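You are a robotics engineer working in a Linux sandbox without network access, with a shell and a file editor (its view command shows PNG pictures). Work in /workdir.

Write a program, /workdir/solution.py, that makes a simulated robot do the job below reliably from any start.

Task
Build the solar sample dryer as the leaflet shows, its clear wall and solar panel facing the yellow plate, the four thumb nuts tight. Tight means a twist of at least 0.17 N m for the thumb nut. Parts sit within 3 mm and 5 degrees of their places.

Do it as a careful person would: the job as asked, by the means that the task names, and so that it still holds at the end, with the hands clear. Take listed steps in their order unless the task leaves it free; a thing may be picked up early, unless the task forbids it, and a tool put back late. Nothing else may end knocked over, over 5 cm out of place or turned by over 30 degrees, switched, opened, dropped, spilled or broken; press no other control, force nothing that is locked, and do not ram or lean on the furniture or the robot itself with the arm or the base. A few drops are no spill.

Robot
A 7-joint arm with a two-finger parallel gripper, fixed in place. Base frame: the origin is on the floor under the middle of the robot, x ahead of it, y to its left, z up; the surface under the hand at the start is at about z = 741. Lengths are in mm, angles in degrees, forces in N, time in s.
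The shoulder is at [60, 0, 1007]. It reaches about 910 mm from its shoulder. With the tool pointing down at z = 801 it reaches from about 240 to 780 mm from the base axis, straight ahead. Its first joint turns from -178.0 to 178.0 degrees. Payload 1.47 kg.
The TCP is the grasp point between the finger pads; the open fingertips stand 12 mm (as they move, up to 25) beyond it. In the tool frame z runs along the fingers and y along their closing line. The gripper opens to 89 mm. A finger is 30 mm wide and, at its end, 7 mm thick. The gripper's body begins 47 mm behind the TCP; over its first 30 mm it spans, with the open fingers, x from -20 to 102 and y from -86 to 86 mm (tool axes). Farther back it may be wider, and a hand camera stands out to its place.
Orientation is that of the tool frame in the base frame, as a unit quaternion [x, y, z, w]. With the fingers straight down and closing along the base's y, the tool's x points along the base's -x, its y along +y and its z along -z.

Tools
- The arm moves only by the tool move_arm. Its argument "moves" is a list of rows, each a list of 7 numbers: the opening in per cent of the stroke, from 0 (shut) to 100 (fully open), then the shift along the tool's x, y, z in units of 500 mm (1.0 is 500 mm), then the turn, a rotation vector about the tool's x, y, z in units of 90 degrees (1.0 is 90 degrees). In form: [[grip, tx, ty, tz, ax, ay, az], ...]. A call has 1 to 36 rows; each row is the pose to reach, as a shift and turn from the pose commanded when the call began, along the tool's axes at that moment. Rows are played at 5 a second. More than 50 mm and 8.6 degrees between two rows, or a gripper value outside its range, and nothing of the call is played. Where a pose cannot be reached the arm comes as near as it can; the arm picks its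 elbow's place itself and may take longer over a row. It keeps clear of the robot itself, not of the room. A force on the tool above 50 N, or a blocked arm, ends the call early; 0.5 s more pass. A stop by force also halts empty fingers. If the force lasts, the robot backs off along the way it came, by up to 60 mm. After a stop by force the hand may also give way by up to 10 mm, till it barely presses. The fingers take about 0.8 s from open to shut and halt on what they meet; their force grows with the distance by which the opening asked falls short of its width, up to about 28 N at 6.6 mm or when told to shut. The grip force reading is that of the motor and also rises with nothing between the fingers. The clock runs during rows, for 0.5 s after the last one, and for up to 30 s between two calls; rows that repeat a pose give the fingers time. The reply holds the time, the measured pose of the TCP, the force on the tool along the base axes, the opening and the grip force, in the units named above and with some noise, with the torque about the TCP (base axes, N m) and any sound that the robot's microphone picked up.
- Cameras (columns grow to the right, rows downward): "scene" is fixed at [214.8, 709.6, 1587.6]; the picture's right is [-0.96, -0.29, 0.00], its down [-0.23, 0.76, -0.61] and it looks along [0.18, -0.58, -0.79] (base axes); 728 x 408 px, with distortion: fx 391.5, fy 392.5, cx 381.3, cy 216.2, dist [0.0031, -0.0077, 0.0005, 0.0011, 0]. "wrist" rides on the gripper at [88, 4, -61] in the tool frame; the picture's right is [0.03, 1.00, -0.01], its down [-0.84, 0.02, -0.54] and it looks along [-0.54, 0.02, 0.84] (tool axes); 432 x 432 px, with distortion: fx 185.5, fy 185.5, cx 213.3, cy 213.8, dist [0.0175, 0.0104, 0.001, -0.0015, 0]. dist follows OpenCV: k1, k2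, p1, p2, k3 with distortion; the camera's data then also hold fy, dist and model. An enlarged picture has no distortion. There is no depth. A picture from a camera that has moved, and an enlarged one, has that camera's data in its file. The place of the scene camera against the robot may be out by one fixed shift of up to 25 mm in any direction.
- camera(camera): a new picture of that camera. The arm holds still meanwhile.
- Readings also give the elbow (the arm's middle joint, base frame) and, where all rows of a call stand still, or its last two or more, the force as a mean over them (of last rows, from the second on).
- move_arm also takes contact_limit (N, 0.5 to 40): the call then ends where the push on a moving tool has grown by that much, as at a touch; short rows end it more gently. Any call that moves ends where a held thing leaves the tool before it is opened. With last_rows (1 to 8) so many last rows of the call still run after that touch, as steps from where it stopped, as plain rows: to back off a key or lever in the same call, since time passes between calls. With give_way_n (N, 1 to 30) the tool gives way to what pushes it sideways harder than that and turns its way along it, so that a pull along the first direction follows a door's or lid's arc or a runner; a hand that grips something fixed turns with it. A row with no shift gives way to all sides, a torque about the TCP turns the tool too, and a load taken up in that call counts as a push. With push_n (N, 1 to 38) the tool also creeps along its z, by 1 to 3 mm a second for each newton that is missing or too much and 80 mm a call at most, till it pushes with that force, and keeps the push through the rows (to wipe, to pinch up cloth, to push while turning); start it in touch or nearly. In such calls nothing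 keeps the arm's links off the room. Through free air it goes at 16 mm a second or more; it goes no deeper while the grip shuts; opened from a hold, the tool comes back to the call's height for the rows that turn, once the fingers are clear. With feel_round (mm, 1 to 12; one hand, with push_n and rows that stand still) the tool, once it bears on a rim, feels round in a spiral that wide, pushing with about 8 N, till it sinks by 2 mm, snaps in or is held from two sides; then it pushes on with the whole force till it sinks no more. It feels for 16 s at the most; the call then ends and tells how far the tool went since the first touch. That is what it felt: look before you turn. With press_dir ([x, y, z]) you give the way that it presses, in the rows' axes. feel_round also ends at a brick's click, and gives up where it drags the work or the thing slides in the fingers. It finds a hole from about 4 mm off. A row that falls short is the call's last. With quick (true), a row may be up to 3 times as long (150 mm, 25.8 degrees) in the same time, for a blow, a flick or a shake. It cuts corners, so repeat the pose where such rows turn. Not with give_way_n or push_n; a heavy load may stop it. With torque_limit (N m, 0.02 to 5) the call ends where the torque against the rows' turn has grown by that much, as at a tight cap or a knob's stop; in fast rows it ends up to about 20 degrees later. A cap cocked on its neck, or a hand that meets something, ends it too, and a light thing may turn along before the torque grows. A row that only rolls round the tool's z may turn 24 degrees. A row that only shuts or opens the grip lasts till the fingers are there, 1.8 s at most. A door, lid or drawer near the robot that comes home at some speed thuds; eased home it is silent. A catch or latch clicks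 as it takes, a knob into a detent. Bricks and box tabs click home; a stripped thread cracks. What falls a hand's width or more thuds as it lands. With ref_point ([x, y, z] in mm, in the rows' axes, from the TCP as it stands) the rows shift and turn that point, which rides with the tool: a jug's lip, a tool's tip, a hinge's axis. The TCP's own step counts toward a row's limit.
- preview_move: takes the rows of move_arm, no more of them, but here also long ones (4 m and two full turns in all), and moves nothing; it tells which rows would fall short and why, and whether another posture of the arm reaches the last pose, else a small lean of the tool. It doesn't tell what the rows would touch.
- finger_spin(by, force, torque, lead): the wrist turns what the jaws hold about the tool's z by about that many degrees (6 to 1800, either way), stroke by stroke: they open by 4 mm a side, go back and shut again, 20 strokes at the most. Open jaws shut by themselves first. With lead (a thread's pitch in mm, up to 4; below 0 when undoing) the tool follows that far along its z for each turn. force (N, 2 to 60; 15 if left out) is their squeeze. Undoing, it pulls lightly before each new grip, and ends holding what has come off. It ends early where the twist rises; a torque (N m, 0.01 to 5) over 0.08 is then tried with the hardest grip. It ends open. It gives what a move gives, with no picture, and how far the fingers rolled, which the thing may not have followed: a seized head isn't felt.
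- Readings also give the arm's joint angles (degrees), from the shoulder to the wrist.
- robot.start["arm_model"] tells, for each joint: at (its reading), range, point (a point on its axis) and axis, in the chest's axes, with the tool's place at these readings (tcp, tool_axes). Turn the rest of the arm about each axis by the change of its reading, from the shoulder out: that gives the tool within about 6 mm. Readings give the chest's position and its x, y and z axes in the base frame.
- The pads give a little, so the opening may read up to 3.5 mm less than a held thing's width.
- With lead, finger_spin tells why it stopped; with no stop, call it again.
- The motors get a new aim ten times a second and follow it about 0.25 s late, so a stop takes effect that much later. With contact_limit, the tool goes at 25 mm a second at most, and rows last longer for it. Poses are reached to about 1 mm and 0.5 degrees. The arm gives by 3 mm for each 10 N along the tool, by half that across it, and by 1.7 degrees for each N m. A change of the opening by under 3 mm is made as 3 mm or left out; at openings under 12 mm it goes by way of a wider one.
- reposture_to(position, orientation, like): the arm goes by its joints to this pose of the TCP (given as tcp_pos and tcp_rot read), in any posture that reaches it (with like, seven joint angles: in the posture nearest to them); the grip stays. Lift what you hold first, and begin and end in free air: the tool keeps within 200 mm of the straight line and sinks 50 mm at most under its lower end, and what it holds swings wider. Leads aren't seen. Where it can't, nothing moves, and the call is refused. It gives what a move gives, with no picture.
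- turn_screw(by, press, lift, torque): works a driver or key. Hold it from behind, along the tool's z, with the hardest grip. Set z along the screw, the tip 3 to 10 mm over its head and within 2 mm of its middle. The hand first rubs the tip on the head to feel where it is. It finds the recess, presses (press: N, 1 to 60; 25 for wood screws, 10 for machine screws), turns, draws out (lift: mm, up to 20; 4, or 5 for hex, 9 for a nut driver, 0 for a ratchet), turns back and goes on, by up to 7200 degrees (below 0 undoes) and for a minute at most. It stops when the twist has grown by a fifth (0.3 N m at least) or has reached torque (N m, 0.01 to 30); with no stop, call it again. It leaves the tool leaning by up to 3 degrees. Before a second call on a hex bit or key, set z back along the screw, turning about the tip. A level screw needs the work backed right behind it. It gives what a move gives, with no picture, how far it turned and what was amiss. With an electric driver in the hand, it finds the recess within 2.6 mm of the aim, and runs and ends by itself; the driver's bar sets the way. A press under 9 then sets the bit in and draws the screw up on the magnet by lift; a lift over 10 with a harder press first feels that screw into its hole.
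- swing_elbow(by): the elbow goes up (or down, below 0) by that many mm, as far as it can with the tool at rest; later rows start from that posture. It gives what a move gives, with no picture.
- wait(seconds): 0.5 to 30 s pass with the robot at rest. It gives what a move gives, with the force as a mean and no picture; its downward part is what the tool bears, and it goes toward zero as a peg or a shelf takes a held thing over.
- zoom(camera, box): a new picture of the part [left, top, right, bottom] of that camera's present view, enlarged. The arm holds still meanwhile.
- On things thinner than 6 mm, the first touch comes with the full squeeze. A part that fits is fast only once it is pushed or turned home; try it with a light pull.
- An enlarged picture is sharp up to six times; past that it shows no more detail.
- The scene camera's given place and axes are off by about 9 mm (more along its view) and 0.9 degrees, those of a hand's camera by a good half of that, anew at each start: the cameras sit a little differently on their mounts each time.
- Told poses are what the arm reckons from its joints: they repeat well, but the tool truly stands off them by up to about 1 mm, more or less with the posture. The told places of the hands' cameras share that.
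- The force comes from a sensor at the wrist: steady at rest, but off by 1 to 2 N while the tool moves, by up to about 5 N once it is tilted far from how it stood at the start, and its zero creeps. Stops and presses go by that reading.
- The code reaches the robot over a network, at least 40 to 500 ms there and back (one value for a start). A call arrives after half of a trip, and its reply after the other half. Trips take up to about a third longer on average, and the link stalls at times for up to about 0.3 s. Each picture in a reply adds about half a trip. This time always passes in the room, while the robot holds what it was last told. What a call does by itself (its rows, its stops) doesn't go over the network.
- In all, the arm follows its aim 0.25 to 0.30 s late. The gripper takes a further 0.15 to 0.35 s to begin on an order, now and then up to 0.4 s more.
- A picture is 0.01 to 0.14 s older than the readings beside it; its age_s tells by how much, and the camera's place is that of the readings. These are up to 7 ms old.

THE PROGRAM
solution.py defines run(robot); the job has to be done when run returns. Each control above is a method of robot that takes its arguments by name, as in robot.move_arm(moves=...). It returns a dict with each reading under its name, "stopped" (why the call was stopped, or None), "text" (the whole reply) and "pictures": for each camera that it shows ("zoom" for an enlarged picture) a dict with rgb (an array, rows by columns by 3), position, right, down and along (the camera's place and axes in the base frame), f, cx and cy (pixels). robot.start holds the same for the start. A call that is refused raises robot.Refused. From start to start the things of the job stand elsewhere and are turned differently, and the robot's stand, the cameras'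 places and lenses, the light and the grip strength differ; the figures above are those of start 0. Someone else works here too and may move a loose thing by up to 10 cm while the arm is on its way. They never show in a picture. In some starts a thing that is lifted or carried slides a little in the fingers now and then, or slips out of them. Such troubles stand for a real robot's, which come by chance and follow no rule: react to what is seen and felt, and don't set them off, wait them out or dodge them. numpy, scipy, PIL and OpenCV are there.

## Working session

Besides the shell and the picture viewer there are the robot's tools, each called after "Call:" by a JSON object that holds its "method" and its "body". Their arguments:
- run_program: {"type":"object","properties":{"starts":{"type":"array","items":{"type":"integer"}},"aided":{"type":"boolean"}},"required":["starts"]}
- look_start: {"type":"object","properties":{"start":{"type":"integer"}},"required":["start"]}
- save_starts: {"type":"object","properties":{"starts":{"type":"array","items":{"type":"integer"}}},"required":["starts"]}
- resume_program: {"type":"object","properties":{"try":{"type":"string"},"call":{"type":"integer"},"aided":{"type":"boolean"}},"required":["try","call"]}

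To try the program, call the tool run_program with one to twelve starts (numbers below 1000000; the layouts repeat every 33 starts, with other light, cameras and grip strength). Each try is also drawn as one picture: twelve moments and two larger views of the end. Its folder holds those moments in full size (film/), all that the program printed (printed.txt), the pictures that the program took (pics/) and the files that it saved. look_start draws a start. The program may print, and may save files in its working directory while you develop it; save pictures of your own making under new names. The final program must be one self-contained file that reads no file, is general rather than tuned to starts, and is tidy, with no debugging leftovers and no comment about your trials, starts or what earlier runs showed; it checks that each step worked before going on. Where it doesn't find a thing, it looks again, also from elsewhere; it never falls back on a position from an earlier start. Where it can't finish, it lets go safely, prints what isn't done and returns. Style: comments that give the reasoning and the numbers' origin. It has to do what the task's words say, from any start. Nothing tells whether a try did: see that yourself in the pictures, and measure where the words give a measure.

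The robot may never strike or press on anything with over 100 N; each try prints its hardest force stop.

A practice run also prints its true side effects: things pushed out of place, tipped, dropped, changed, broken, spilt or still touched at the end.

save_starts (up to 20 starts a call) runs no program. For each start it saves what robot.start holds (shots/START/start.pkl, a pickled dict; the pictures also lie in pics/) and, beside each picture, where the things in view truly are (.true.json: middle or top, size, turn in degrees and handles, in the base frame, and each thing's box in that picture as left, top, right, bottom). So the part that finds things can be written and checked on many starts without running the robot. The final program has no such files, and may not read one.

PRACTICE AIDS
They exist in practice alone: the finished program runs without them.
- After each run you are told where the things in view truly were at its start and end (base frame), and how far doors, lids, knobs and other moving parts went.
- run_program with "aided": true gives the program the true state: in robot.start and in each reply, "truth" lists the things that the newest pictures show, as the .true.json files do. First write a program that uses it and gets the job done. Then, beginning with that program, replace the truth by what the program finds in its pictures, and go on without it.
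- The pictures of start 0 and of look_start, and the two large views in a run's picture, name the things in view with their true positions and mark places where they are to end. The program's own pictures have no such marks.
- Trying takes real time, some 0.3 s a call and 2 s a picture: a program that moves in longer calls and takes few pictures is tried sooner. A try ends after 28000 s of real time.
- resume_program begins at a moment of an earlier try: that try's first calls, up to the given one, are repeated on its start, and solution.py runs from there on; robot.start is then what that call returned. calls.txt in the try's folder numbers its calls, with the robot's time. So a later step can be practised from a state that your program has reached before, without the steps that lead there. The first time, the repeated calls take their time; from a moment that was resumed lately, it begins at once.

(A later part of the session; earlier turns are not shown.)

Call:
{"method": "run_program", "body": {"starts": [32,165,166,167,168,169,170,171,172,173,174,175], "aided": false}}

```text
start 32: the program ran to its end; ended at 1862 s after 585 calls; force stops 0; side effects: none; picture: runs/038_start32/film.png
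truly, at the start (base frame, mm): dryer base middle [446.0, 407.0, 791.0], turned -139.0 degrees; grooved post middle [334.0, 223.0, 775.0], turned 62.0 degrees; grooved post middle [599.0, 368.0, 775.0], turned 125.0 degrees; grooved post middle [637.0, 324.0, 775.0], turned -123.0 degrees; grooved post middle [631.0, 221.0, 775.0], turned -123.0 degrees; louvred wall middle [297.0, 546.0, 776.0], turned -50.0 degrees; louvred wall middle [323.0, 568.0, 776.0], turned -50.0 degrees; clear wall middle [349.0, 590.0, 776.0], turned -50.0 degrees; black wall middle [375.0, 612.0, 776.0], turned -50.0 degrees; drying screen middle [200.0, 455.0, 748.0], turned -172.0 degrees; drying screen middle [221.0, 740.0, 748.0], turned 168.0 degrees; dryer roof middle [518.0, 57.0, 743.0], turned 140.0 degrees; dryer fan middle [730.0, 262.0, 744.0], turned 7.0 degrees; square mast middle [686.0, -2.0, 771.0], turned -50.0 degrees; solar panel middle [826.0, 101.0, 752.0], turned 25.0 degrees; thumb nut middle [272.0, 240.0, 737.0], turned 126.0 degrees
truly, at the end (base frame, mm): dryer base middle [446.0, 406.0, 791.0], turned -139.0 degrees; grooved post middle [426.0, 307.0, 791.0], turned 40.0 degrees; grooved post middle [466.0, 505.0, 791.0], turned -138.0 degrees; grooved post middle [345.0, 400.0, 791.0], turned -138.0 degrees; louvred wall middle [386.0, 353.0, 793.0], turned -49.0 degrees; clear wall middle [406.0, 452.0, 793.0], turned -139.0 degrees; drying screen middle [446.0, 406.0, 769.0], turned -139.0 degrees; drying screen middle [446.0, 407.0, 805.0], turned -139.0 degrees; dryer roof middle [446.0, 406.0, 848.0], turned -139.0 degrees; dryer fan middle [446.0, 406.0, 855.0], turned 41.0 degrees; square mast middle [483.0, 363.0, 877.0], turned -49.0 degrees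; solar panel middle [483.0, 364.0, 917.0], turned -139.0 degrees; thumb nut middle [345.0, 400.0, 848.0], turned 131.0 degrees; thumb nut middle [546.0, 412.0, 848.0], turned -38.0 degrees; thumb nut middle [466.0, 505.0, 848.0], turned -58.0 degrees; thumb nut middle [425.0, 307.0, 848.0], turned -24.0 degrees
The dryer is built and its four nuts are tight.

start 165: the program ran to its end; ended at 1778 s after 606 calls; force stops 0; side effects: none; picture: runs/038_start165/film.png
truly, at the start (base frame, mm): dryer base middle [445.0, -73.0, 804.0], turned -90.0 degrees; grooved post middle [285.0, -177.0, 787.0], turned 171.0 degrees; grooved post middle [433.0, -547.0, 787.0], turned 27.0 degrees; grooved post middle [508.0, -237.0, 787.0], turned 141.0 degrees; grooved post middle [293.0, -122.0, 787.0], turned -175.0 degrees; louvred wall middle [505.0, 177.0, 788.0], turned -95.0 degrees; louvred wall middle [539.0, 174.0, 788.0], turned -95.0 degrees; clear wall middle [574.0, 171.0, 788.0], turned -95.0 degrees; black wall middle [609.0, 168.0, 788.0], turned -95.0 degrees; drying screen middle [366.0, 176.0, 760.0], turned -103.0 degrees; drying screen middle [455.0, 451.0, 760.0], turned -126.0 degrees; dryer roof middle [340.0, -344.0, 754.0], turned 179.0 degrees; dryer fan middle [600.0, -71.0, 755.0], turned -162.0 degrees; square mast middle [389.0, -485.0, 783.0], turned -95.0 degrees; solar panel middle [517.0, -453.0, 763.0], turned -174.0 degrees; thumb nut middle [457.0, 137.0, 748.0], turned 68.0 degrees
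truly, at the end (base frame, mm): dryer base middle [445.0, -73.0, 804.0], turned -90.0 degrees; grooved post middle [382.0, 9.0, 804.0], turned -180.0 degrees; grooved post middle [383.0, -156.0, 804.0], turned 90.0 degrees; grooved post middle [509.0, -155.0, 804.0], turned -180.0 degrees; grooved post middle [508.0, 10.0, 804.0], turned -90.0 degrees; louvred wall middle [445.0, 10.0, 805.0], turned -180.0 degrees; clear wall middle [383.0, -73.0, 805.0], turned 90.0 degrees; drying screen middle [446.0, -73.0, 781.0], turned -90.0 degrees; drying screen middle [445.0, -73.0, 818.0], turned 90.0 degrees; dryer roof middle [446.0, -72.0, 862.0], turned -90.0 degrees; dryer fan middle [446.0, -73.0, 869.0], turned -180.0 degrees; square mast middle [504.0, -72.0, 892.0], turned 0.0 degrees; solar panel middle [503.0, -72.0, 932.0], turned -89.0 degrees; thumb nut middle [507.0, 10.0, 862.0], turned 158.0 degrees; thumb nut middle [382.0, -155.0, 862.0], turned 78.0 degrees; thumb nut middle [381.0, 9.0, 862.0], turned 83.0 degrees
Trying again, as a nut did not come tight.
The dryer is built and its four nuts are tight.

start 166: the program ran to its end; ended at 1954 s after 592 calls; force stops 0; side effects: none; picture: runs/038_start166/film.png
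truly, at the start (base frame, mm): dryer base middle [493.0, 299.0, 802.0], turned -45.0 degrees; grooved post middle [380.0, 151.0, 786.0], turned 140.0 degrees; grooved post middle [463.0, 106.0, 786.0], turned -150.0 degrees; grooved post middle [619.0, 199.0, 786.0], turned 27.0 degrees; grooved post middle [420.0, 77.0, 786.0], turned -44.0 degrees; louvred wall middle [354.0, 460.0, 787.0], turned -47.0 degrees; louvred wall middle [379.0, 483.0, 787.0], turned -47.0 degrees; clear wall middle [403.0, 506.0, 787.0], turned -47.0 degrees; black wall middle [428.0, 530.0, 787.0], turned -47.0 degrees; drying screen middle [247.0, 341.0, 759.0], turned -35.0 degrees; drying screen middle [122.0, 504.0, 759.0], turned -136.0 degrees; dryer roof middle [592.0, 1.0, 754.0], turned 138.0 degrees; dryer fan middle [773.0, 186.0, 755.0], turned 40.0 degrees; square mast middle [772.0, -67.0, 782.0], turned -47.0 degrees; solar panel middle [780.0, 72.0, 763.0], turned -92.0 degrees; thumb nut middle [351.0, 380.0, 748.0], turned -112.0 degrees
truly, at the end (base frame, mm): dryer base middle [492.0, 298.0, 802.0], turned -46.0 degrees; grooved post middle [480.0, 399.0, 802.0], turned 135.0 degrees; grooved post middle [393.0, 313.0, 802.0], turned -135.0 degrees; grooved post middle [505.0, 198.0, 802.0], turned -46.0 degrees; louvred wall middle [437.0, 356.0, 804.0], turned -136.0 degrees; clear wall middle [450.0, 256.0, 804.0], turned 135.0 degrees; drying screen middle [493.0, 299.0, 780.0], turned -45.0 degrees; drying screen middle [493.0, 299.0, 816.0], turned 135.0 degrees; dryer roof middle [493.0, 299.0, 859.0], turned -46.0 degrees; dryer fan middle [492.0, 299.0, 866.0], turned 44.0 degrees; square mast middle [533.0, 338.0, 888.0], turned 44.0 degrees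; solar panel middle [533.0, 338.0, 928.0], turned -46.0 degrees; thumb nut middle [480.0, 399.0, 859.0], turned 29.0 degrees; thumb nut middle [393.0, 313.0, 859.0], turned -49.0 degrees; thumb nut middle [505.0, 198.0, 859.0], turned 26.0 degrees; thumb nut middle [592.0, 284.0, 859.0], turned 134.0 degrees
The dryer is built and its four nuts are tight.

start 167: the program ran to its end; ended at 1615 s after 604 calls; force stops 0; side effects: none; picture: runs/038_start167/film.png
truly, at the start (base frame, mm): dryer base middle [548.0, 258.0, 814.0], turned 173.0 degrees; grooved post middle [483.0, 122.0, 797.0], turned 79.0 degrees; grooved post middle [300.0, -210.0, 797.0], turned 96.0 degrees; grooved post middle [381.0, 188.0, 797.0], turned -109.0 degrees; grooved post middle [390.0, 126.0, 797.0], turned 17.0 degrees; louvred wall middle [491.0, 470.0, 797.0], turned -94.0 degrees; louvred wall middle [527.0, 467.0, 797.0], turned -94.0 degrees; clear wall middle [563.0, 465.0, 797.0], turned -94.0 degrees; black wall middle [599.0, 463.0, 797.0], turned -94.0 degrees; drying screen middle [346.0, 452.0, 768.0], turned -82.0 degrees; drying screen middle [413.0, 718.0, 768.0], turned 135.0 degrees; dryer roof middle [360.0, -44.0, 762.0], turned 15.0 degrees; dryer fan middle [718.0, -111.0, 763.0], turned 104.0 degrees; solar panel middle [472.0, -244.0, 772.0], turned -174.0 degrees; thumb nut middle [266.0, 418.0, 756.0], turned -6.0 degrees; thumb nut middle [444.0, 565.0, 756.0], turned 116.0 degrees
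truly, at the end (base frame, mm): dryer base middle [548.0, 258.0, 814.0], turned 173.0 degrees; grooved post middle [472.0, 333.0, 814.0], turned -97.0 degrees; grooved post middle [456.0, 204.0, 814.0], turned 172.0 degrees; grooved post middle [641.0, 312.0, 814.0], turned -7.0 degrees; louvred wall middle [464.0, 268.0, 815.0], turned -97.0 degrees; clear wall middle [557.0, 322.0, 815.0], turned 173.0 degrees; drying screen middle [548.0, 259.0, 790.0], turned -7.0 degrees; drying screen middle [548.0, 258.0, 828.0], turned 173.0 degrees; dryer roof middle [548.0, 257.0, 874.0], turned 173.0 degrees; dryer fan middle [549.0, 257.0, 881.0], turned 83.0 degrees; square mast middle [541.0, 198.0, 904.0], turned -97.0 degrees; solar panel middle [541.0, 199.0, 947.0], turned 173.0 degrees; thumb nut middle [472.0, 333.0, 874.0], turned -118.0 degrees; thumb nut middle [641.0, 311.0, 874.0], turned 33.0 degrees; thumb nut middle [624.0, 183.0, 874.0], turned -163.0 degrees; thumb nut middle [456.0, 204.0, 874.0], turned 161.0 degrees
Trying again, as the nut slipped out.
The dryer is built and its four nuts are tight.

start 168: the program ran to its end; ended at 1961 s after 596 calls; force stops 0; side effects: none; picture: runs/038_start168/film.png
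truly, at the start (base frame, mm): dryer base middle [421.0, 416.0, 806.0], turned -38.0 degrees; grooved post middle [749.0, 273.0, 791.0], turned 157.0 degrees; grooved post middle [367.0, 181.0, 791.0], turned 90.0 degrees; grooved post middle [601.0, 394.0, 791.0], turned -67.0 degrees; grooved post middle [537.0, 471.0, 791.0], turned -75.0 degrees; louvred wall middle [283.0, 581.0, 791.0], turned -46.0 degrees; louvred wall middle [307.0, 604.0, 791.0], turned -46.0 degrees; clear wall middle [356.0, 650.0, 791.0], turned -46.0 degrees; black wall middle [332.0, 627.0, 791.0], turned -46.0 degrees; drying screen middle [235.0, 365.0, 764.0], turned -45.0 degrees; drying screen middle [92.0, 574.0, 764.0], turned 109.0 degrees; dryer roof middle [569.0, 155.0, 758.0], turned -47.0 degrees; dryer fan middle [637.0, 24.0, 759.0], turned 40.0 degrees; square mast middle [704.0, 56.0, 787.0], turned -46.0 degrees; solar panel middle [827.0, 64.0, 767.0], turned -135.0 degrees; thumb nut middle [441.0, 224.0, 753.0], turned 140.0 degrees
truly, at the end (base frame, mm): dryer base middle [421.0, 416.0, 806.0], turned -38.0 degrees; grooved post middle [446.0, 319.0, 806.0], turned -130.0 degrees; grooved post middle [321.0, 416.0, 806.0], turned 142.0 degrees; grooved post middle [520.0, 415.0, 806.0], turned -38.0 degrees; louvred wall middle [484.0, 367.0, 808.0], turned -127.0 degrees; clear wall middle [384.0, 367.0, 808.0], turned 142.0 degrees; drying screen middle [422.0, 416.0, 785.0], turned -38.0 degrees; drying screen middle [422.0, 416.0, 820.0], turned -38.0 degrees; dryer roof middle [421.0, 417.0, 863.0], turned -38.0 degrees; dryer fan middle [421.0, 417.0, 869.0], turned 52.0 degrees; square mast middle [455.0, 461.0, 891.0], turned -38.0 degrees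; solar panel middle [454.0, 460.0, 931.0], turned -38.0 degrees; thumb nut middle [446.0, 319.0, 863.0], turned -24.0 degrees; thumb nut middle [395.0, 512.0, 863.0], turned 99.0 degrees; thumb nut middle [321.0, 416.0, 863.0], turned -133.0 degrees; thumb nut middle [520.0, 415.0, 863.0], turned 99.0 degrees
Trying again, as the black wall slipped out.
The dryer is built and its four nuts are tight.

start 169: the program ran to its end; ended at 1700 s after 588 calls; force stops 0; side effects: none; picture: runs/038_start169/film.png
truly, at the start (base frame, mm): dryer base middle [390.0, 460.0, 809.0], turned 33.0 degrees; grooved post middle [738.0, 195.0, 793.0], turned -38.0 degrees; grooved post middle [735.0, -10.0, 793.0], turned -17.0 degrees; grooved post middle [231.0, 251.0, 793.0], turned 62.0 degrees; grooved post middle [578.0, 9.0, 793.0], turned 136.0 degrees; louvred wall middle [212.0, 540.0, 794.0], turned -44.0 degrees; louvred wall middle [235.0, 564.0, 794.0], turned -44.0 degrees; clear wall middle [259.0, 588.0, 794.0], turned -44.0 degrees; black wall middle [282.0, 612.0, 794.0], turned -44.0 degrees; drying screen middle [147.0, 424.0, 767.0], turned -52.0 degrees; drying screen middle [-81.0, 611.0, 767.0], turned 107.0 degrees; dryer roof middle [473.0, 126.0, 761.0], turned -36.0 degrees; dryer fan middle [555.0, 314.0, 762.0], turned 151.0 degrees; square mast middle [661.0, 56.0, 790.0], turned -26.0 degrees; solar panel middle [700.0, 287.0, 770.0], turned 35.0 degrees; thumb nut middle [210.0, 474.0, 756.0], turned 114.0 degrees
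truly, at the end (base frame, mm): dryer base middle [390.0, 460.0, 809.0], turned 33.0 degrees; grooved post middle [290.0, 467.0, 809.0], turned -57.0 degrees; grooved post middle [423.0, 554.0, 809.0], turned 123.0 degrees; grooved post middle [356.0, 366.0, 809.0], turned 121.0 degrees; louvred wall middle [324.0, 416.0, 811.0], turned -56.0 degrees; black wall middle [357.0, 511.0, 811.0], turned -147.0 degrees; drying screen middle [390.0, 460.0, 823.0], turned 34.0 degrees; dryer roof middle [390.0, 461.0, 866.0], turned 33.0 degrees; dryer fan middle [390.0, 460.0, 872.0], turned 123.0 degrees; square mast middle [359.0, 507.0, 894.0], turned 33.0 degrees; solar panel middle [360.0, 506.0, 933.0], turned 33.0 degrees; thumb nut middle [423.0, 554.0, 866.0], turned 78.0 degrees; thumb nut middle [290.0, 467.0, 866.0], turned -46.0 degrees; thumb nut middle [356.0, 366.0, 866.0], turned -48.0 degrees; thumb nut middle [489.0, 453.0, 866.0], turned -23.0 degrees
Trying again, as the screen is not where it was seen.
The dryer is built and its four nuts are tight.

start 170: the program ran to its end; ended at 1840 s after 573 calls; force stops 0; side effects: none; picture: runs/038_start170/film.png
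truly, at the start (base frame, mm): dryer base middle [376.0, 337.0, 805.0], turned -40.0 degrees; grooved post middle [423.0, 484.0, 790.0], turned -157.0 degrees; grooved post middle [293.0, 226.0, 790.0], turned 93.0 degrees; grooved post middle [222.0, 438.0, 790.0], turned -21.0 degrees; grooved post middle [680.0, 118.0, 790.0], turned 33.0 degrees; louvred wall middle [209.0, 521.0, 790.0], turned -40.0 degrees; louvred wall middle [231.0, 547.0, 790.0], turned -40.0 degrees; clear wall middle [252.0, 572.0, 790.0], turned -40.0 degrees; black wall middle [274.0, 597.0, 790.0], turned -40.0 degrees; drying screen middle [157.0, 351.0, 763.0], turned -50.0 degrees; drying screen middle [-12.0, 505.0, 763.0], turned 171.0 degrees; dryer roof middle [566.0, 200.0, 758.0], turned -33.0 degrees; dryer fan middle [311.0, 175.0, 759.0], turned 88.0 degrees; square mast middle [682.0, 44.0, 786.0], turned -40.0 degrees; solar panel middle [742.0, 259.0, 767.0], turned 153.0 degrees; thumb nut middle [213.0, 244.0, 752.0], turned -45.0 degrees
truly, at the end (base frame, mm): dryer base middle [375.0, 337.0, 805.0], turned -40.0 degrees; grooved post middle [474.0, 332.0, 805.0], turned -131.0 degrees; grooved post middle [276.0, 341.0, 805.0], turned 140.0 degrees; grooved post middle [396.0, 240.0, 805.0], turned 50.0 degrees; louvred wall middle [434.0, 286.0, 807.0], turned -130.0 degrees; clear wall middle [335.0, 292.0, 807.0], turned 140.0 degrees; drying screen middle [376.0, 337.0, 784.0], turned -40.0 degrees; drying screen middle [375.0, 337.0, 819.0], turned -40.0 degrees; dryer roof middle [375.0, 337.0, 861.0], turned -40.0 degrees; dryer fan middle [375.0, 337.0, 868.0], turned 140.0 degrees; square mast middle [411.0, 380.0, 889.0], turned 50.0 degrees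; solar panel middle [410.0, 379.0, 928.0], turned -40.0 degrees; thumb nut middle [276.0, 342.0, 861.0], turned -128.0 degrees; thumb nut middle [396.0, 240.0, 861.0], turned -166.0 degrees; thumb nut middle [353.0, 434.0, 861.0], turned -37.0 degrees; thumb nut middle [474.0, 332.0, 861.0], turned 133.0 degrees
The dryer is built and its four nuts are tight.

start 171: the program ran to its end; ended at 1728 s after 587 calls; force stops 0; side effects: none; picture: runs/038_start171/film.png
truly, at the start (base frame, mm): dryer base middle [486.0, 31.0, 807.0], turned -96.0 degrees; grooved post middle [317.0, 136.0, 790.0], turned 104.0 degrees; grooved post middle [375.0, -393.0, 790.0], turned -12.0 degrees; grooved post middle [612.0, 173.0, 790.0], turned -114.0 degrees; grooved post middle [624.0, 7.0, 790.0], turned 40.0 degrees; louvred wall middle [472.0, 310.0, 791.0], turned -87.0 degrees; louvred wall middle [508.0, 312.0, 791.0], turned -87.0 degrees; clear wall middle [543.0, 314.0, 791.0], turned -87.0 degrees; black wall middle [578.0, 315.0, 791.0], turned -87.0 degrees; drying screen middle [319.0, 318.0, 762.0], turned 14.0 degrees; drying screen middle [397.0, 550.0, 762.0], turned -8.0 degrees; dryer roof middle [426.0, -183.0, 756.0], turned -95.0 degrees; dryer fan middle [712.0, -379.0, 757.0], turned -89.0 degrees; square mast middle [446.0, -361.0, 786.0], turned -87.0 degrees; solar panel middle [607.0, -254.0, 766.0], turned -163.0 degrees; thumb nut middle [428.0, 268.0, 751.0], turned 112.0 degrees
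truly, at the end (base frame, mm): dryer base middle [485.0, 31.0, 807.0], turned -96.0 degrees; grooved post middle [431.0, 120.0, 807.0], turned 84.0 degrees; grooved post middle [414.0, -45.0, 807.0], turned -5.0 degrees; grooved post middle [557.0, 108.0, 807.0], turned 173.0 degrees; louvred wall middle [494.0, 114.0, 808.0], turned 174.0 degrees; clear wall middle [422.0, 39.0, 808.0], turned -96.0 degrees; drying screen middle [486.0, 32.0, 784.0], turned -96.0 degrees; drying screen middle [486.0, 32.0, 821.0], turned 84.0 degrees; dryer roof middle [485.0, 32.0, 866.0], turned -96.0 degrees; dryer fan middle [486.0, 32.0, 873.0], turned -96.0 degrees; square mast middle [544.0, 26.0, 896.0], turned -6.0 degrees; solar panel middle [543.0, 27.0, 937.0], turned -96.0 degrees; thumb nut middle [414.0, -45.0, 866.0], turned 175.0 degrees; thumb nut middle [557.0, 107.0, 866.0], turned -19.0 degrees; thumb nut middle [540.0, -58.0, 866.0], turned -24.0 degrees; thumb nut middle [430.0, 120.0, 866.0], turned 116.0 degrees
The dryer is built and its four nuts are tight.

start 172: the program ran to its end; ended at 1827 s after 699 calls; force stops 0; side effects: none; picture: runs/038_start172/film.png
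truly, at the start (base frame, mm): dryer base middle [551.0, 398.0, 806.0], turned -116.0 degrees; grooved post middle [428.0, 185.0, 790.0], turned 53.0 degrees; grooved post middle [693.0, -10.0, 790.0], turned -128.0 degrees; grooved post middle [709.0, 285.0, 790.0], turned 57.0 degrees; grooved post middle [871.0, 12.0, 790.0], turned 32.0 degrees; louvred wall middle [316.0, 569.0, 790.0], turned -44.0 degrees; louvred wall middle [339.0, 594.0, 790.0], turned -44.0 degrees; clear wall middle [363.0, 618.0, 790.0], turned -44.0 degrees; black wall middle [387.0, 642.0, 790.0], turned -44.0 degrees; drying screen middle [213.0, 494.0, 763.0], turned 106.0 degrees; drying screen middle [186.0, 717.0, 763.0], turned 80.0 degrees; dryer roof middle [594.0, 126.0, 757.0], turned -59.0 degrees; dryer fan middle [734.0, 183.0, 758.0], turned 151.0 degrees; square mast middle [755.0, 60.0, 786.0], turned -44.0 degrees; solar panel middle [880.0, 199.0, 766.0], turned -116.0 degrees; thumb nut middle [396.0, 425.0, 752.0], turned -113.0 degrees
truly, at the end (base frame, mm): dryer base middle [550.0, 398.0, 806.0], turned -116.0 degrees; grooved post middle [529.0, 498.0, 806.0], turned -26.0 degrees; grooved post middle [570.0, 299.0, 806.0], turned 65.0 degrees; grooved post middle [459.0, 353.0, 806.0], turned -25.0 degrees; louvred wall middle [514.0, 326.0, 807.0], turned 154.0 degrees; clear wall middle [495.0, 426.0, 807.0], turned -116.0 degrees; drying screen middle [550.0, 399.0, 784.0], turned 64.0 degrees; drying screen middle [550.0, 398.0, 820.0], turned 64.0 degrees; dryer roof middle [550.0, 398.0, 863.0], turned -116.0 degrees; dryer fan middle [550.0, 399.0, 870.0], turned -116.0 degrees; square mast middle [601.0, 374.0, 892.0], turned -26.0 degrees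; solar panel middle [600.0, 374.0, 932.0], turned -117.0 degrees; thumb nut middle [640.0, 444.0, 863.0], turned -133.0 degrees; thumb nut middle [570.0, 299.0, 863.0], turned 48.0 degrees; thumb nut middle [460.0, 353.0, 863.0], turned 54.0 degrees; thumb nut middle [530.0, 497.0, 863.0], turned 25.0 degrees
The dryer is built and its four nuts are tight.

start 173: the program ran to its end; ended at 1776 s after 652 calls; force stops 0; side effects: none; picture: runs/038_start173/film.png
truly, at the start (base frame, mm): dryer base middle [505.0, 309.0, 808.0], turned -42.0 degrees; grooved post middle [648.0, 341.0, 791.0], turned -28.0 degrees; grooved post middle [432.0, 145.0, 791.0], turned -11.0 degrees; grooved post middle [632.0, 174.0, 791.0], turned -81.0 degrees; grooved post middle [749.0, 24.0, 791.0], turned 170.0 degrees; louvred wall middle [384.0, 520.0, 792.0], turned -57.0 degrees; louvred wall middle [414.0, 540.0, 792.0], turned -57.0 degrees; clear wall middle [444.0, 559.0, 792.0], turned -57.0 degrees; black wall middle [475.0, 578.0, 792.0], turned -57.0 degrees; drying screen middle [295.0, 412.0, 763.0], turned -67.0 degrees; drying screen middle [285.0, 689.0, 763.0], turned -105.0 degrees; dryer roof middle [563.0, 15.0, 757.0], turned -48.0 degrees; dryer fan middle [713.0, 155.0, 758.0], turned -158.0 degrees; square mast middle [699.0, -74.0, 787.0], turned -57.0 degrees; solar panel middle [831.0, -43.0, 763.0], turned -64.0 degrees; thumb nut middle [316.0, 217.0, 751.0], turned -178.0 degrees
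truly, at the end (base frame, mm): dryer base middle [505.0, 309.0, 808.0], turned -42.0 degrees; grooved post middle [485.0, 414.0, 808.0], turned 48.0 degrees; grooved post middle [398.0, 317.0, 808.0], turned -42.0 degrees; louvred wall middle [441.0, 366.0, 810.0], turned -132.0 degrees; drying screen middle [504.0, 311.0, 823.0], turned 138.0 degrees; dryer roof middle [505.0, 310.0, 868.0], turned -42.0 degrees; dryer fan middle [504.0, 310.0, 875.0], turned -132.0 degrees; square mast middle [545.0, 354.0, 899.0], turned -42.0 degrees; solar panel middle [544.0, 354.0, 941.0], turned -42.0 degrees; thumb nut middle [399.0, 317.0, 868.0], turned 109.0 degrees; thumb nut middle [611.0, 301.0, 868.0], turned 93.0 degrees; thumb nut middle [485.0, 413.0, 868.0], turned -85.0 degrees; thumb nut middle [525.0, 204.0, 868.0], turned -86.0 degrees
Trying again, as the panel is not where it was seen.
The dryer is built and its four nuts are tight.

start 174: the program ran to its end; ended at 1576 s after 597 calls; force stops 0; side effects: none; picture: runs/038_start174/film.png
truly, at the start (base frame, mm): dryer base middle [457.0, 350.0, 795.0], turned -55.0 degrees; grooved post middle [532.0, 467.0, 779.0], turned 140.0 degrees; grooved post middle [582.0, 400.0, 779.0], turned -52.0 degrees; grooved post middle [492.0, 20.0, 779.0], turned 22.0 degrees; grooved post middle [720.0, 255.0, 779.0], turned 8.0 degrees; louvred wall middle [311.0, 533.0, 780.0], turned -46.0 degrees; louvred wall middle [336.0, 557.0, 780.0], turned -46.0 degrees; clear wall middle [386.0, 605.0, 780.0], turned -46.0 degrees; black wall middle [361.0, 581.0, 780.0], turned -46.0 degrees; drying screen middle [260.0, 408.0, 752.0], turned 48.0 degrees; drying screen middle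 [123.0, 505.0, 752.0], turned -134.0 degrees; dryer roof middle [583.0, 94.0, 746.0], turned -37.0 degrees; dryer fan middle [810.0, -18.0, 747.0], turned 67.0 degrees; square mast middle [748.0, 27.0, 775.0], turned -55.0 degrees; solar panel middle [822.0, 175.0, 755.0], turned 151.0 degrees; thumb nut middle [361.0, 183.0, 740.0], turned -97.0 degrees
truly, at the end (base frame, mm): dryer base middle [456.0, 349.0, 795.0], turned -55.0 degrees; grooved post middle [461.0, 451.0, 795.0], turned 127.0 degrees; grooved post middle [451.0, 247.0, 795.0], turned 35.0 degrees; grooved post middle [359.0, 381.0, 795.0], turned 34.0 degrees; louvred wall middle [410.0, 416.0, 797.0], turned -146.0 degrees; clear wall middle [405.0, 314.0, 797.0], turned -55.0 degrees; drying screen middle [456.0, 349.0, 809.0], turned -56.0 degrees; dryer roof middle [456.0, 350.0, 853.0], turned -56.0 degrees; dryer fan middle [456.0, 350.0, 860.0], turned 124.0 degrees; square mast middle [503.0, 382.0, 882.0], turned -55.0 degrees; solar panel middle [502.0, 381.0, 923.0], turned -55.0 degrees; thumb nut middle [359.0, 381.0, 853.0], turned -30.0 degrees; thumb nut middle [554.0, 318.0, 853.0], turned 7.0 degrees; thumb nut middle [461.0, 452.0, 853.0], turned 86.0 degrees; thumb nut middle [451.0, 247.0, 853.0], turned 110.0 degrees
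Trying again, as the louvred wall slipped out.
The dryer is built and its four nuts are tight.

start 175: the program ran to its end; ended at 2002 s after 717 calls; force stops 0; side effects: none; picture: runs/038_start175/film.png
truly, at the start (base frame, mm): dryer base middle [528.0, -204.0, 791.0], turned 173.0 degrees; grooved post middle [354.0, -190.0, 775.0], turned -61.0 degrees; grooved post middle [575.0, -344.0, 775.0], turned 84.0 degrees; grooved post middle [678.0, -376.0, 775.0], turned -86.0 degrees; grooved post middle [308.0, -297.0, 775.0], turned 99.0 degrees; louvred wall middle [510.0, 92.0, 776.0], turned -90.0 degrees; louvred wall middle [543.0, 92.0, 776.0], turned -90.0 degrees; clear wall middle [610.0, 92.0, 776.0], turned -90.0 degrees; black wall middle [576.0, 92.0, 776.0], turned -90.0 degrees; drying screen middle [331.0, 69.0, 749.0], turned 98.0 degrees; drying screen middle [383.0, 324.0, 749.0], turned 23.0 degrees; dryer roof middle [406.0, -404.0, 743.0], turned 68.0 degrees; dryer fan middle [573.0, -496.0, 744.0], turned 117.0 degrees; square mast middle [453.0, -578.0, 772.0], turned -90.0 degrees; solar panel middle [390.0, -640.0, 752.0], turned 9.0 degrees; thumb nut middle [320.0, -153.0, 738.0], turned 90.0 degrees
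truly, at the end (base frame, mm): dryer base middle [528.0, -204.0, 791.0], turned 172.0 degrees; grooved post middle [442.0, -253.0, 791.0], turned -8.0 degrees; grooved post middle [614.0, -154.0, 791.0], turned -98.0 degrees; grooved post middle [458.0, -134.0, 791.0], turned 172.0 degrees; louvred wall middle [450.0, -194.0, 793.0], turned 82.0 degrees; clear wall middle [536.0, -144.0, 793.0], turned 173.0 degrees; drying screen middle [528.0, -205.0, 769.0], turned -7.0 degrees; drying screen middle [528.0, -204.0, 805.0], turned -7.0 degrees; dryer roof middle [528.0, -205.0, 847.0], turned 172.0 degrees; dryer fan middle [529.0, -205.0, 854.0], turned 172.0 degrees; square mast middle [521.0, -260.0, 876.0], turned -8.0 degrees; solar panel middle [522.0, -259.0, 915.0], turned 172.0 degrees; thumb nut middle [441.0, -254.0, 847.0], turned 78.0 degrees; thumb nut middle [598.0, -274.0, 847.0], turned 89.0 degrees; thumb nut middle [457.0, -134.0, 847.0], turned -72.0 degrees; thumb nut middle [614.0, -155.0, 847.0], turned 17.0 degrees
Trying again, as the nut slipped out.
Trying again, as the nut slipped out.
Trying again, as the nut slipped out.
Trying again, as the nut is not where it was seen.
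The dryer is built and its four nuts are tight.
```

```bash
cd /workdir; cat dev/final_err.py; python dev/final_err.py 038; ls runs/038_start165; head -c 1500 runs/038_start165/printed.txt
```

```text
"""final_err.py RUN: true seat errors (base axes, mm) from the last checkpoint's truth (aided runs)."""
exec(open('dev/off.py').read())
for d in sorted(glob.glob(f'runs/{sys.argv[1]}_start*')):
    s=pickle.load(open(d+'/checkpoints.pkl','rb'))[-1];T=s['truth'];b=[t for t in T if t['name']=='dryer base'][-1];sc=b['size'][0]/210
    B=shift(*b['centre'][:2],b['foot_top_z'][0])@turn(z=b['yaw']);S=make_shapes(sc);o=[]
    for n,p,_ in STEPS:
        m=apply(scaled(raised(p,-THREAD*(n=='nut')),sc),S[n].middle);c=[(apply(inv(B),t['centre'])-m,t) for t in T if NAMES.get(t['name'],t['name'])==n]
        if c:
            e,t=min(c,key=lambda e:np.linalg.norm(e[0]))
            if np.linalg.norm(e)<10 and (np.linalg.norm(e)>1.5 or n in('panel','mast')):o.append('%s%s t%.1f y%.1f'%(n,e.round(1),t['tilt'],wrap(t['yaw']-b['yaw'],90)))
    print(d[5:],'%.3f %.3f'%(sc,s['scale']),*o)
calls.txt
film
film.png
pics
printed.txt
solution.py
Trying again, as a nut did not come tight.
The dryer is built and its four nuts are tight.Traceback (most recent call last):
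  File "/workdir/dev/final_err.py", line 4, in <module>
    s=pickle.load(open(d+'/checkpoints.pkl','rb'))[-1];T=s['truth'];b=[t for t in T if t['name']=='dryer base'][-1];sc=b['size'][0]/210
                  ~~~~^^^^^^^^^^^^^^^^^^^^^^^^^^^
FileNotFoundError: [Errno 2] No such file or directory: 'runs/038_start165/checkpoints.pkl'
```

View /workdir/runs/038_start32/film.png

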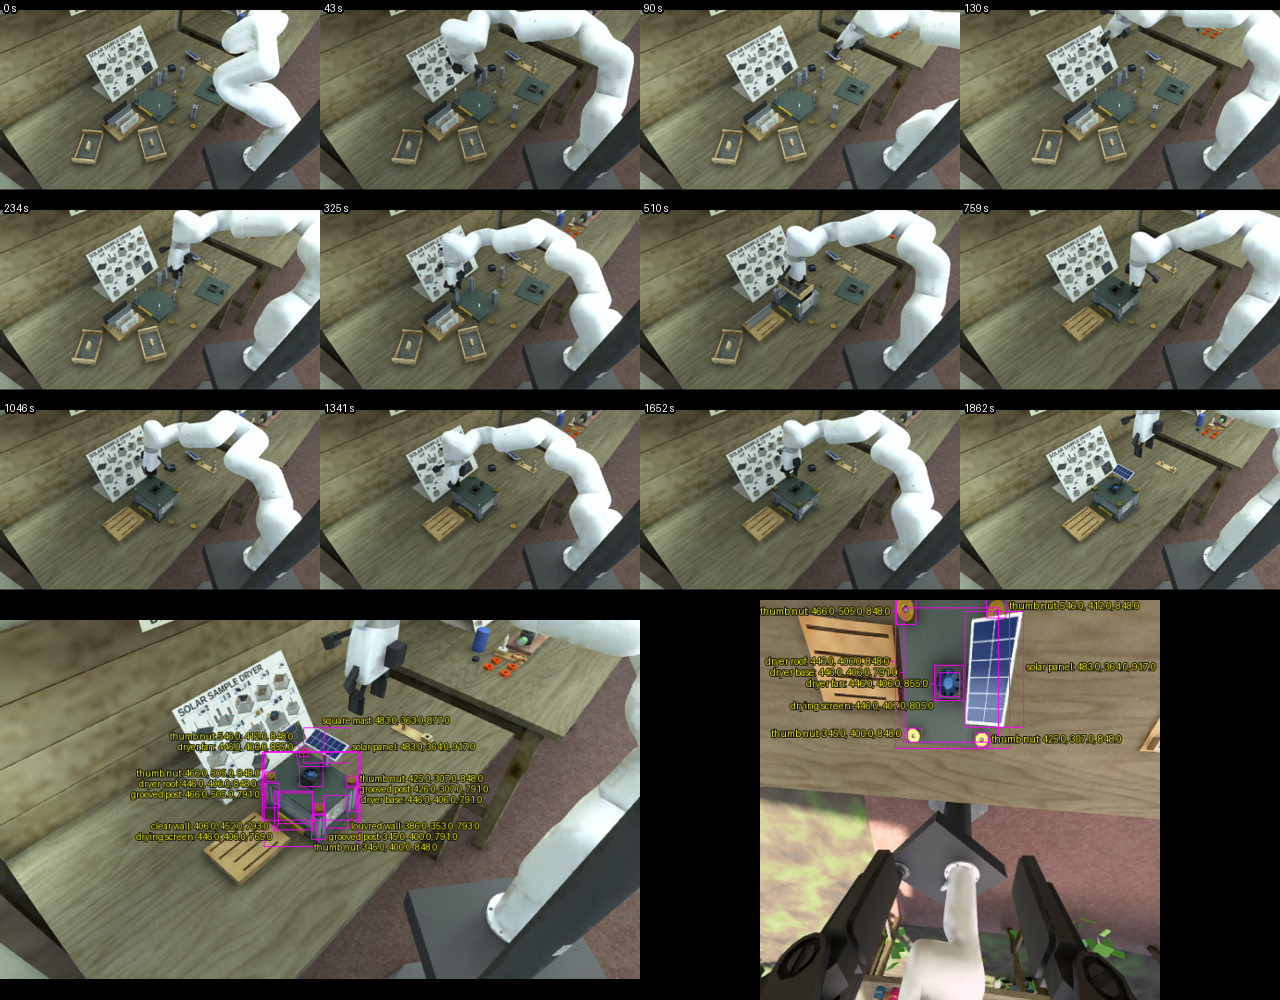

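```bash
cd /workdir && grep -n "finger_spin" runs/038_start165/calls.txt | cut -c1-260; sed -n '/def tighten/,/^    def [a-z_]*(self.*$/p' solution.py | head -5; grep -n "def " src/j_job.py
```

```text
375:375 739.6 s finger_spin
376:376 817.0 s finger_spin
408:408 926.9 s finger_spin
409:409 987.2 s finger_spin
410:410 1011.6 s finger_spin
442:442 1122.6 s finger_spin
443:443 1182.7 s finger_spin
444:444 1240.8 s finger_spin
463:463 1289.0 s finger_spin
495:495 1400.4 s finger_spin
496:496 1460.3 s finger_spin
497:497 1484.5 s finger_spin
505:505 1511.0 s finger_spin
510:510 1581.8 s finger_spin
515:515 1605.0 s finger_spin
520:520 1624.0 s finger_spin
    def tighten(self, pose):
        """Turns the nut at that pose until the wrist feels the twist that is asked for."""
        arm = self.arm
        if abs(self.grip_nut(pose)) > 0:
            self.run_down_leaning(pose[:3, 3])
22:    def __init__(self, robot):
32:    def look_closely(self, thing, tool):
50:    def reach_round(self, *way):
59:    def edge_in(self, thing, grip, play):
70:    def pick(self, thing, carry):
95:    def draw_out(self, clear):
107:    def release(self):
118:    def views_of(self, part, host):
136:    def sight(self, place):
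155:    def pin_offset(self, seat, views):
167:    def over(self, place, height):
171:    def height_over(self, place):
174:    def descend(self, place):
184:    def rub(self, place, size):
191:    def put(self, place):
220:    def put_back(self):
230:    def sits(self, part, seat):
238:    def look_at_placed(self, part, seat):
253:    def grip_nut(self, pose):
266:    def run_down_leaning(self, axis):
282:    def tighten(self, pose):
298:    def screw_down(self, nut, seat):
311:    def fit_part(self, name, seat):
340:    def make_room(self):
352:    def shove(self, shove):
376:    def retreat(self):
383:    def persist(self, action, *needed):
404:    def build(self):
413:    def follow_leaflet(self):
431:def run(robot):
```

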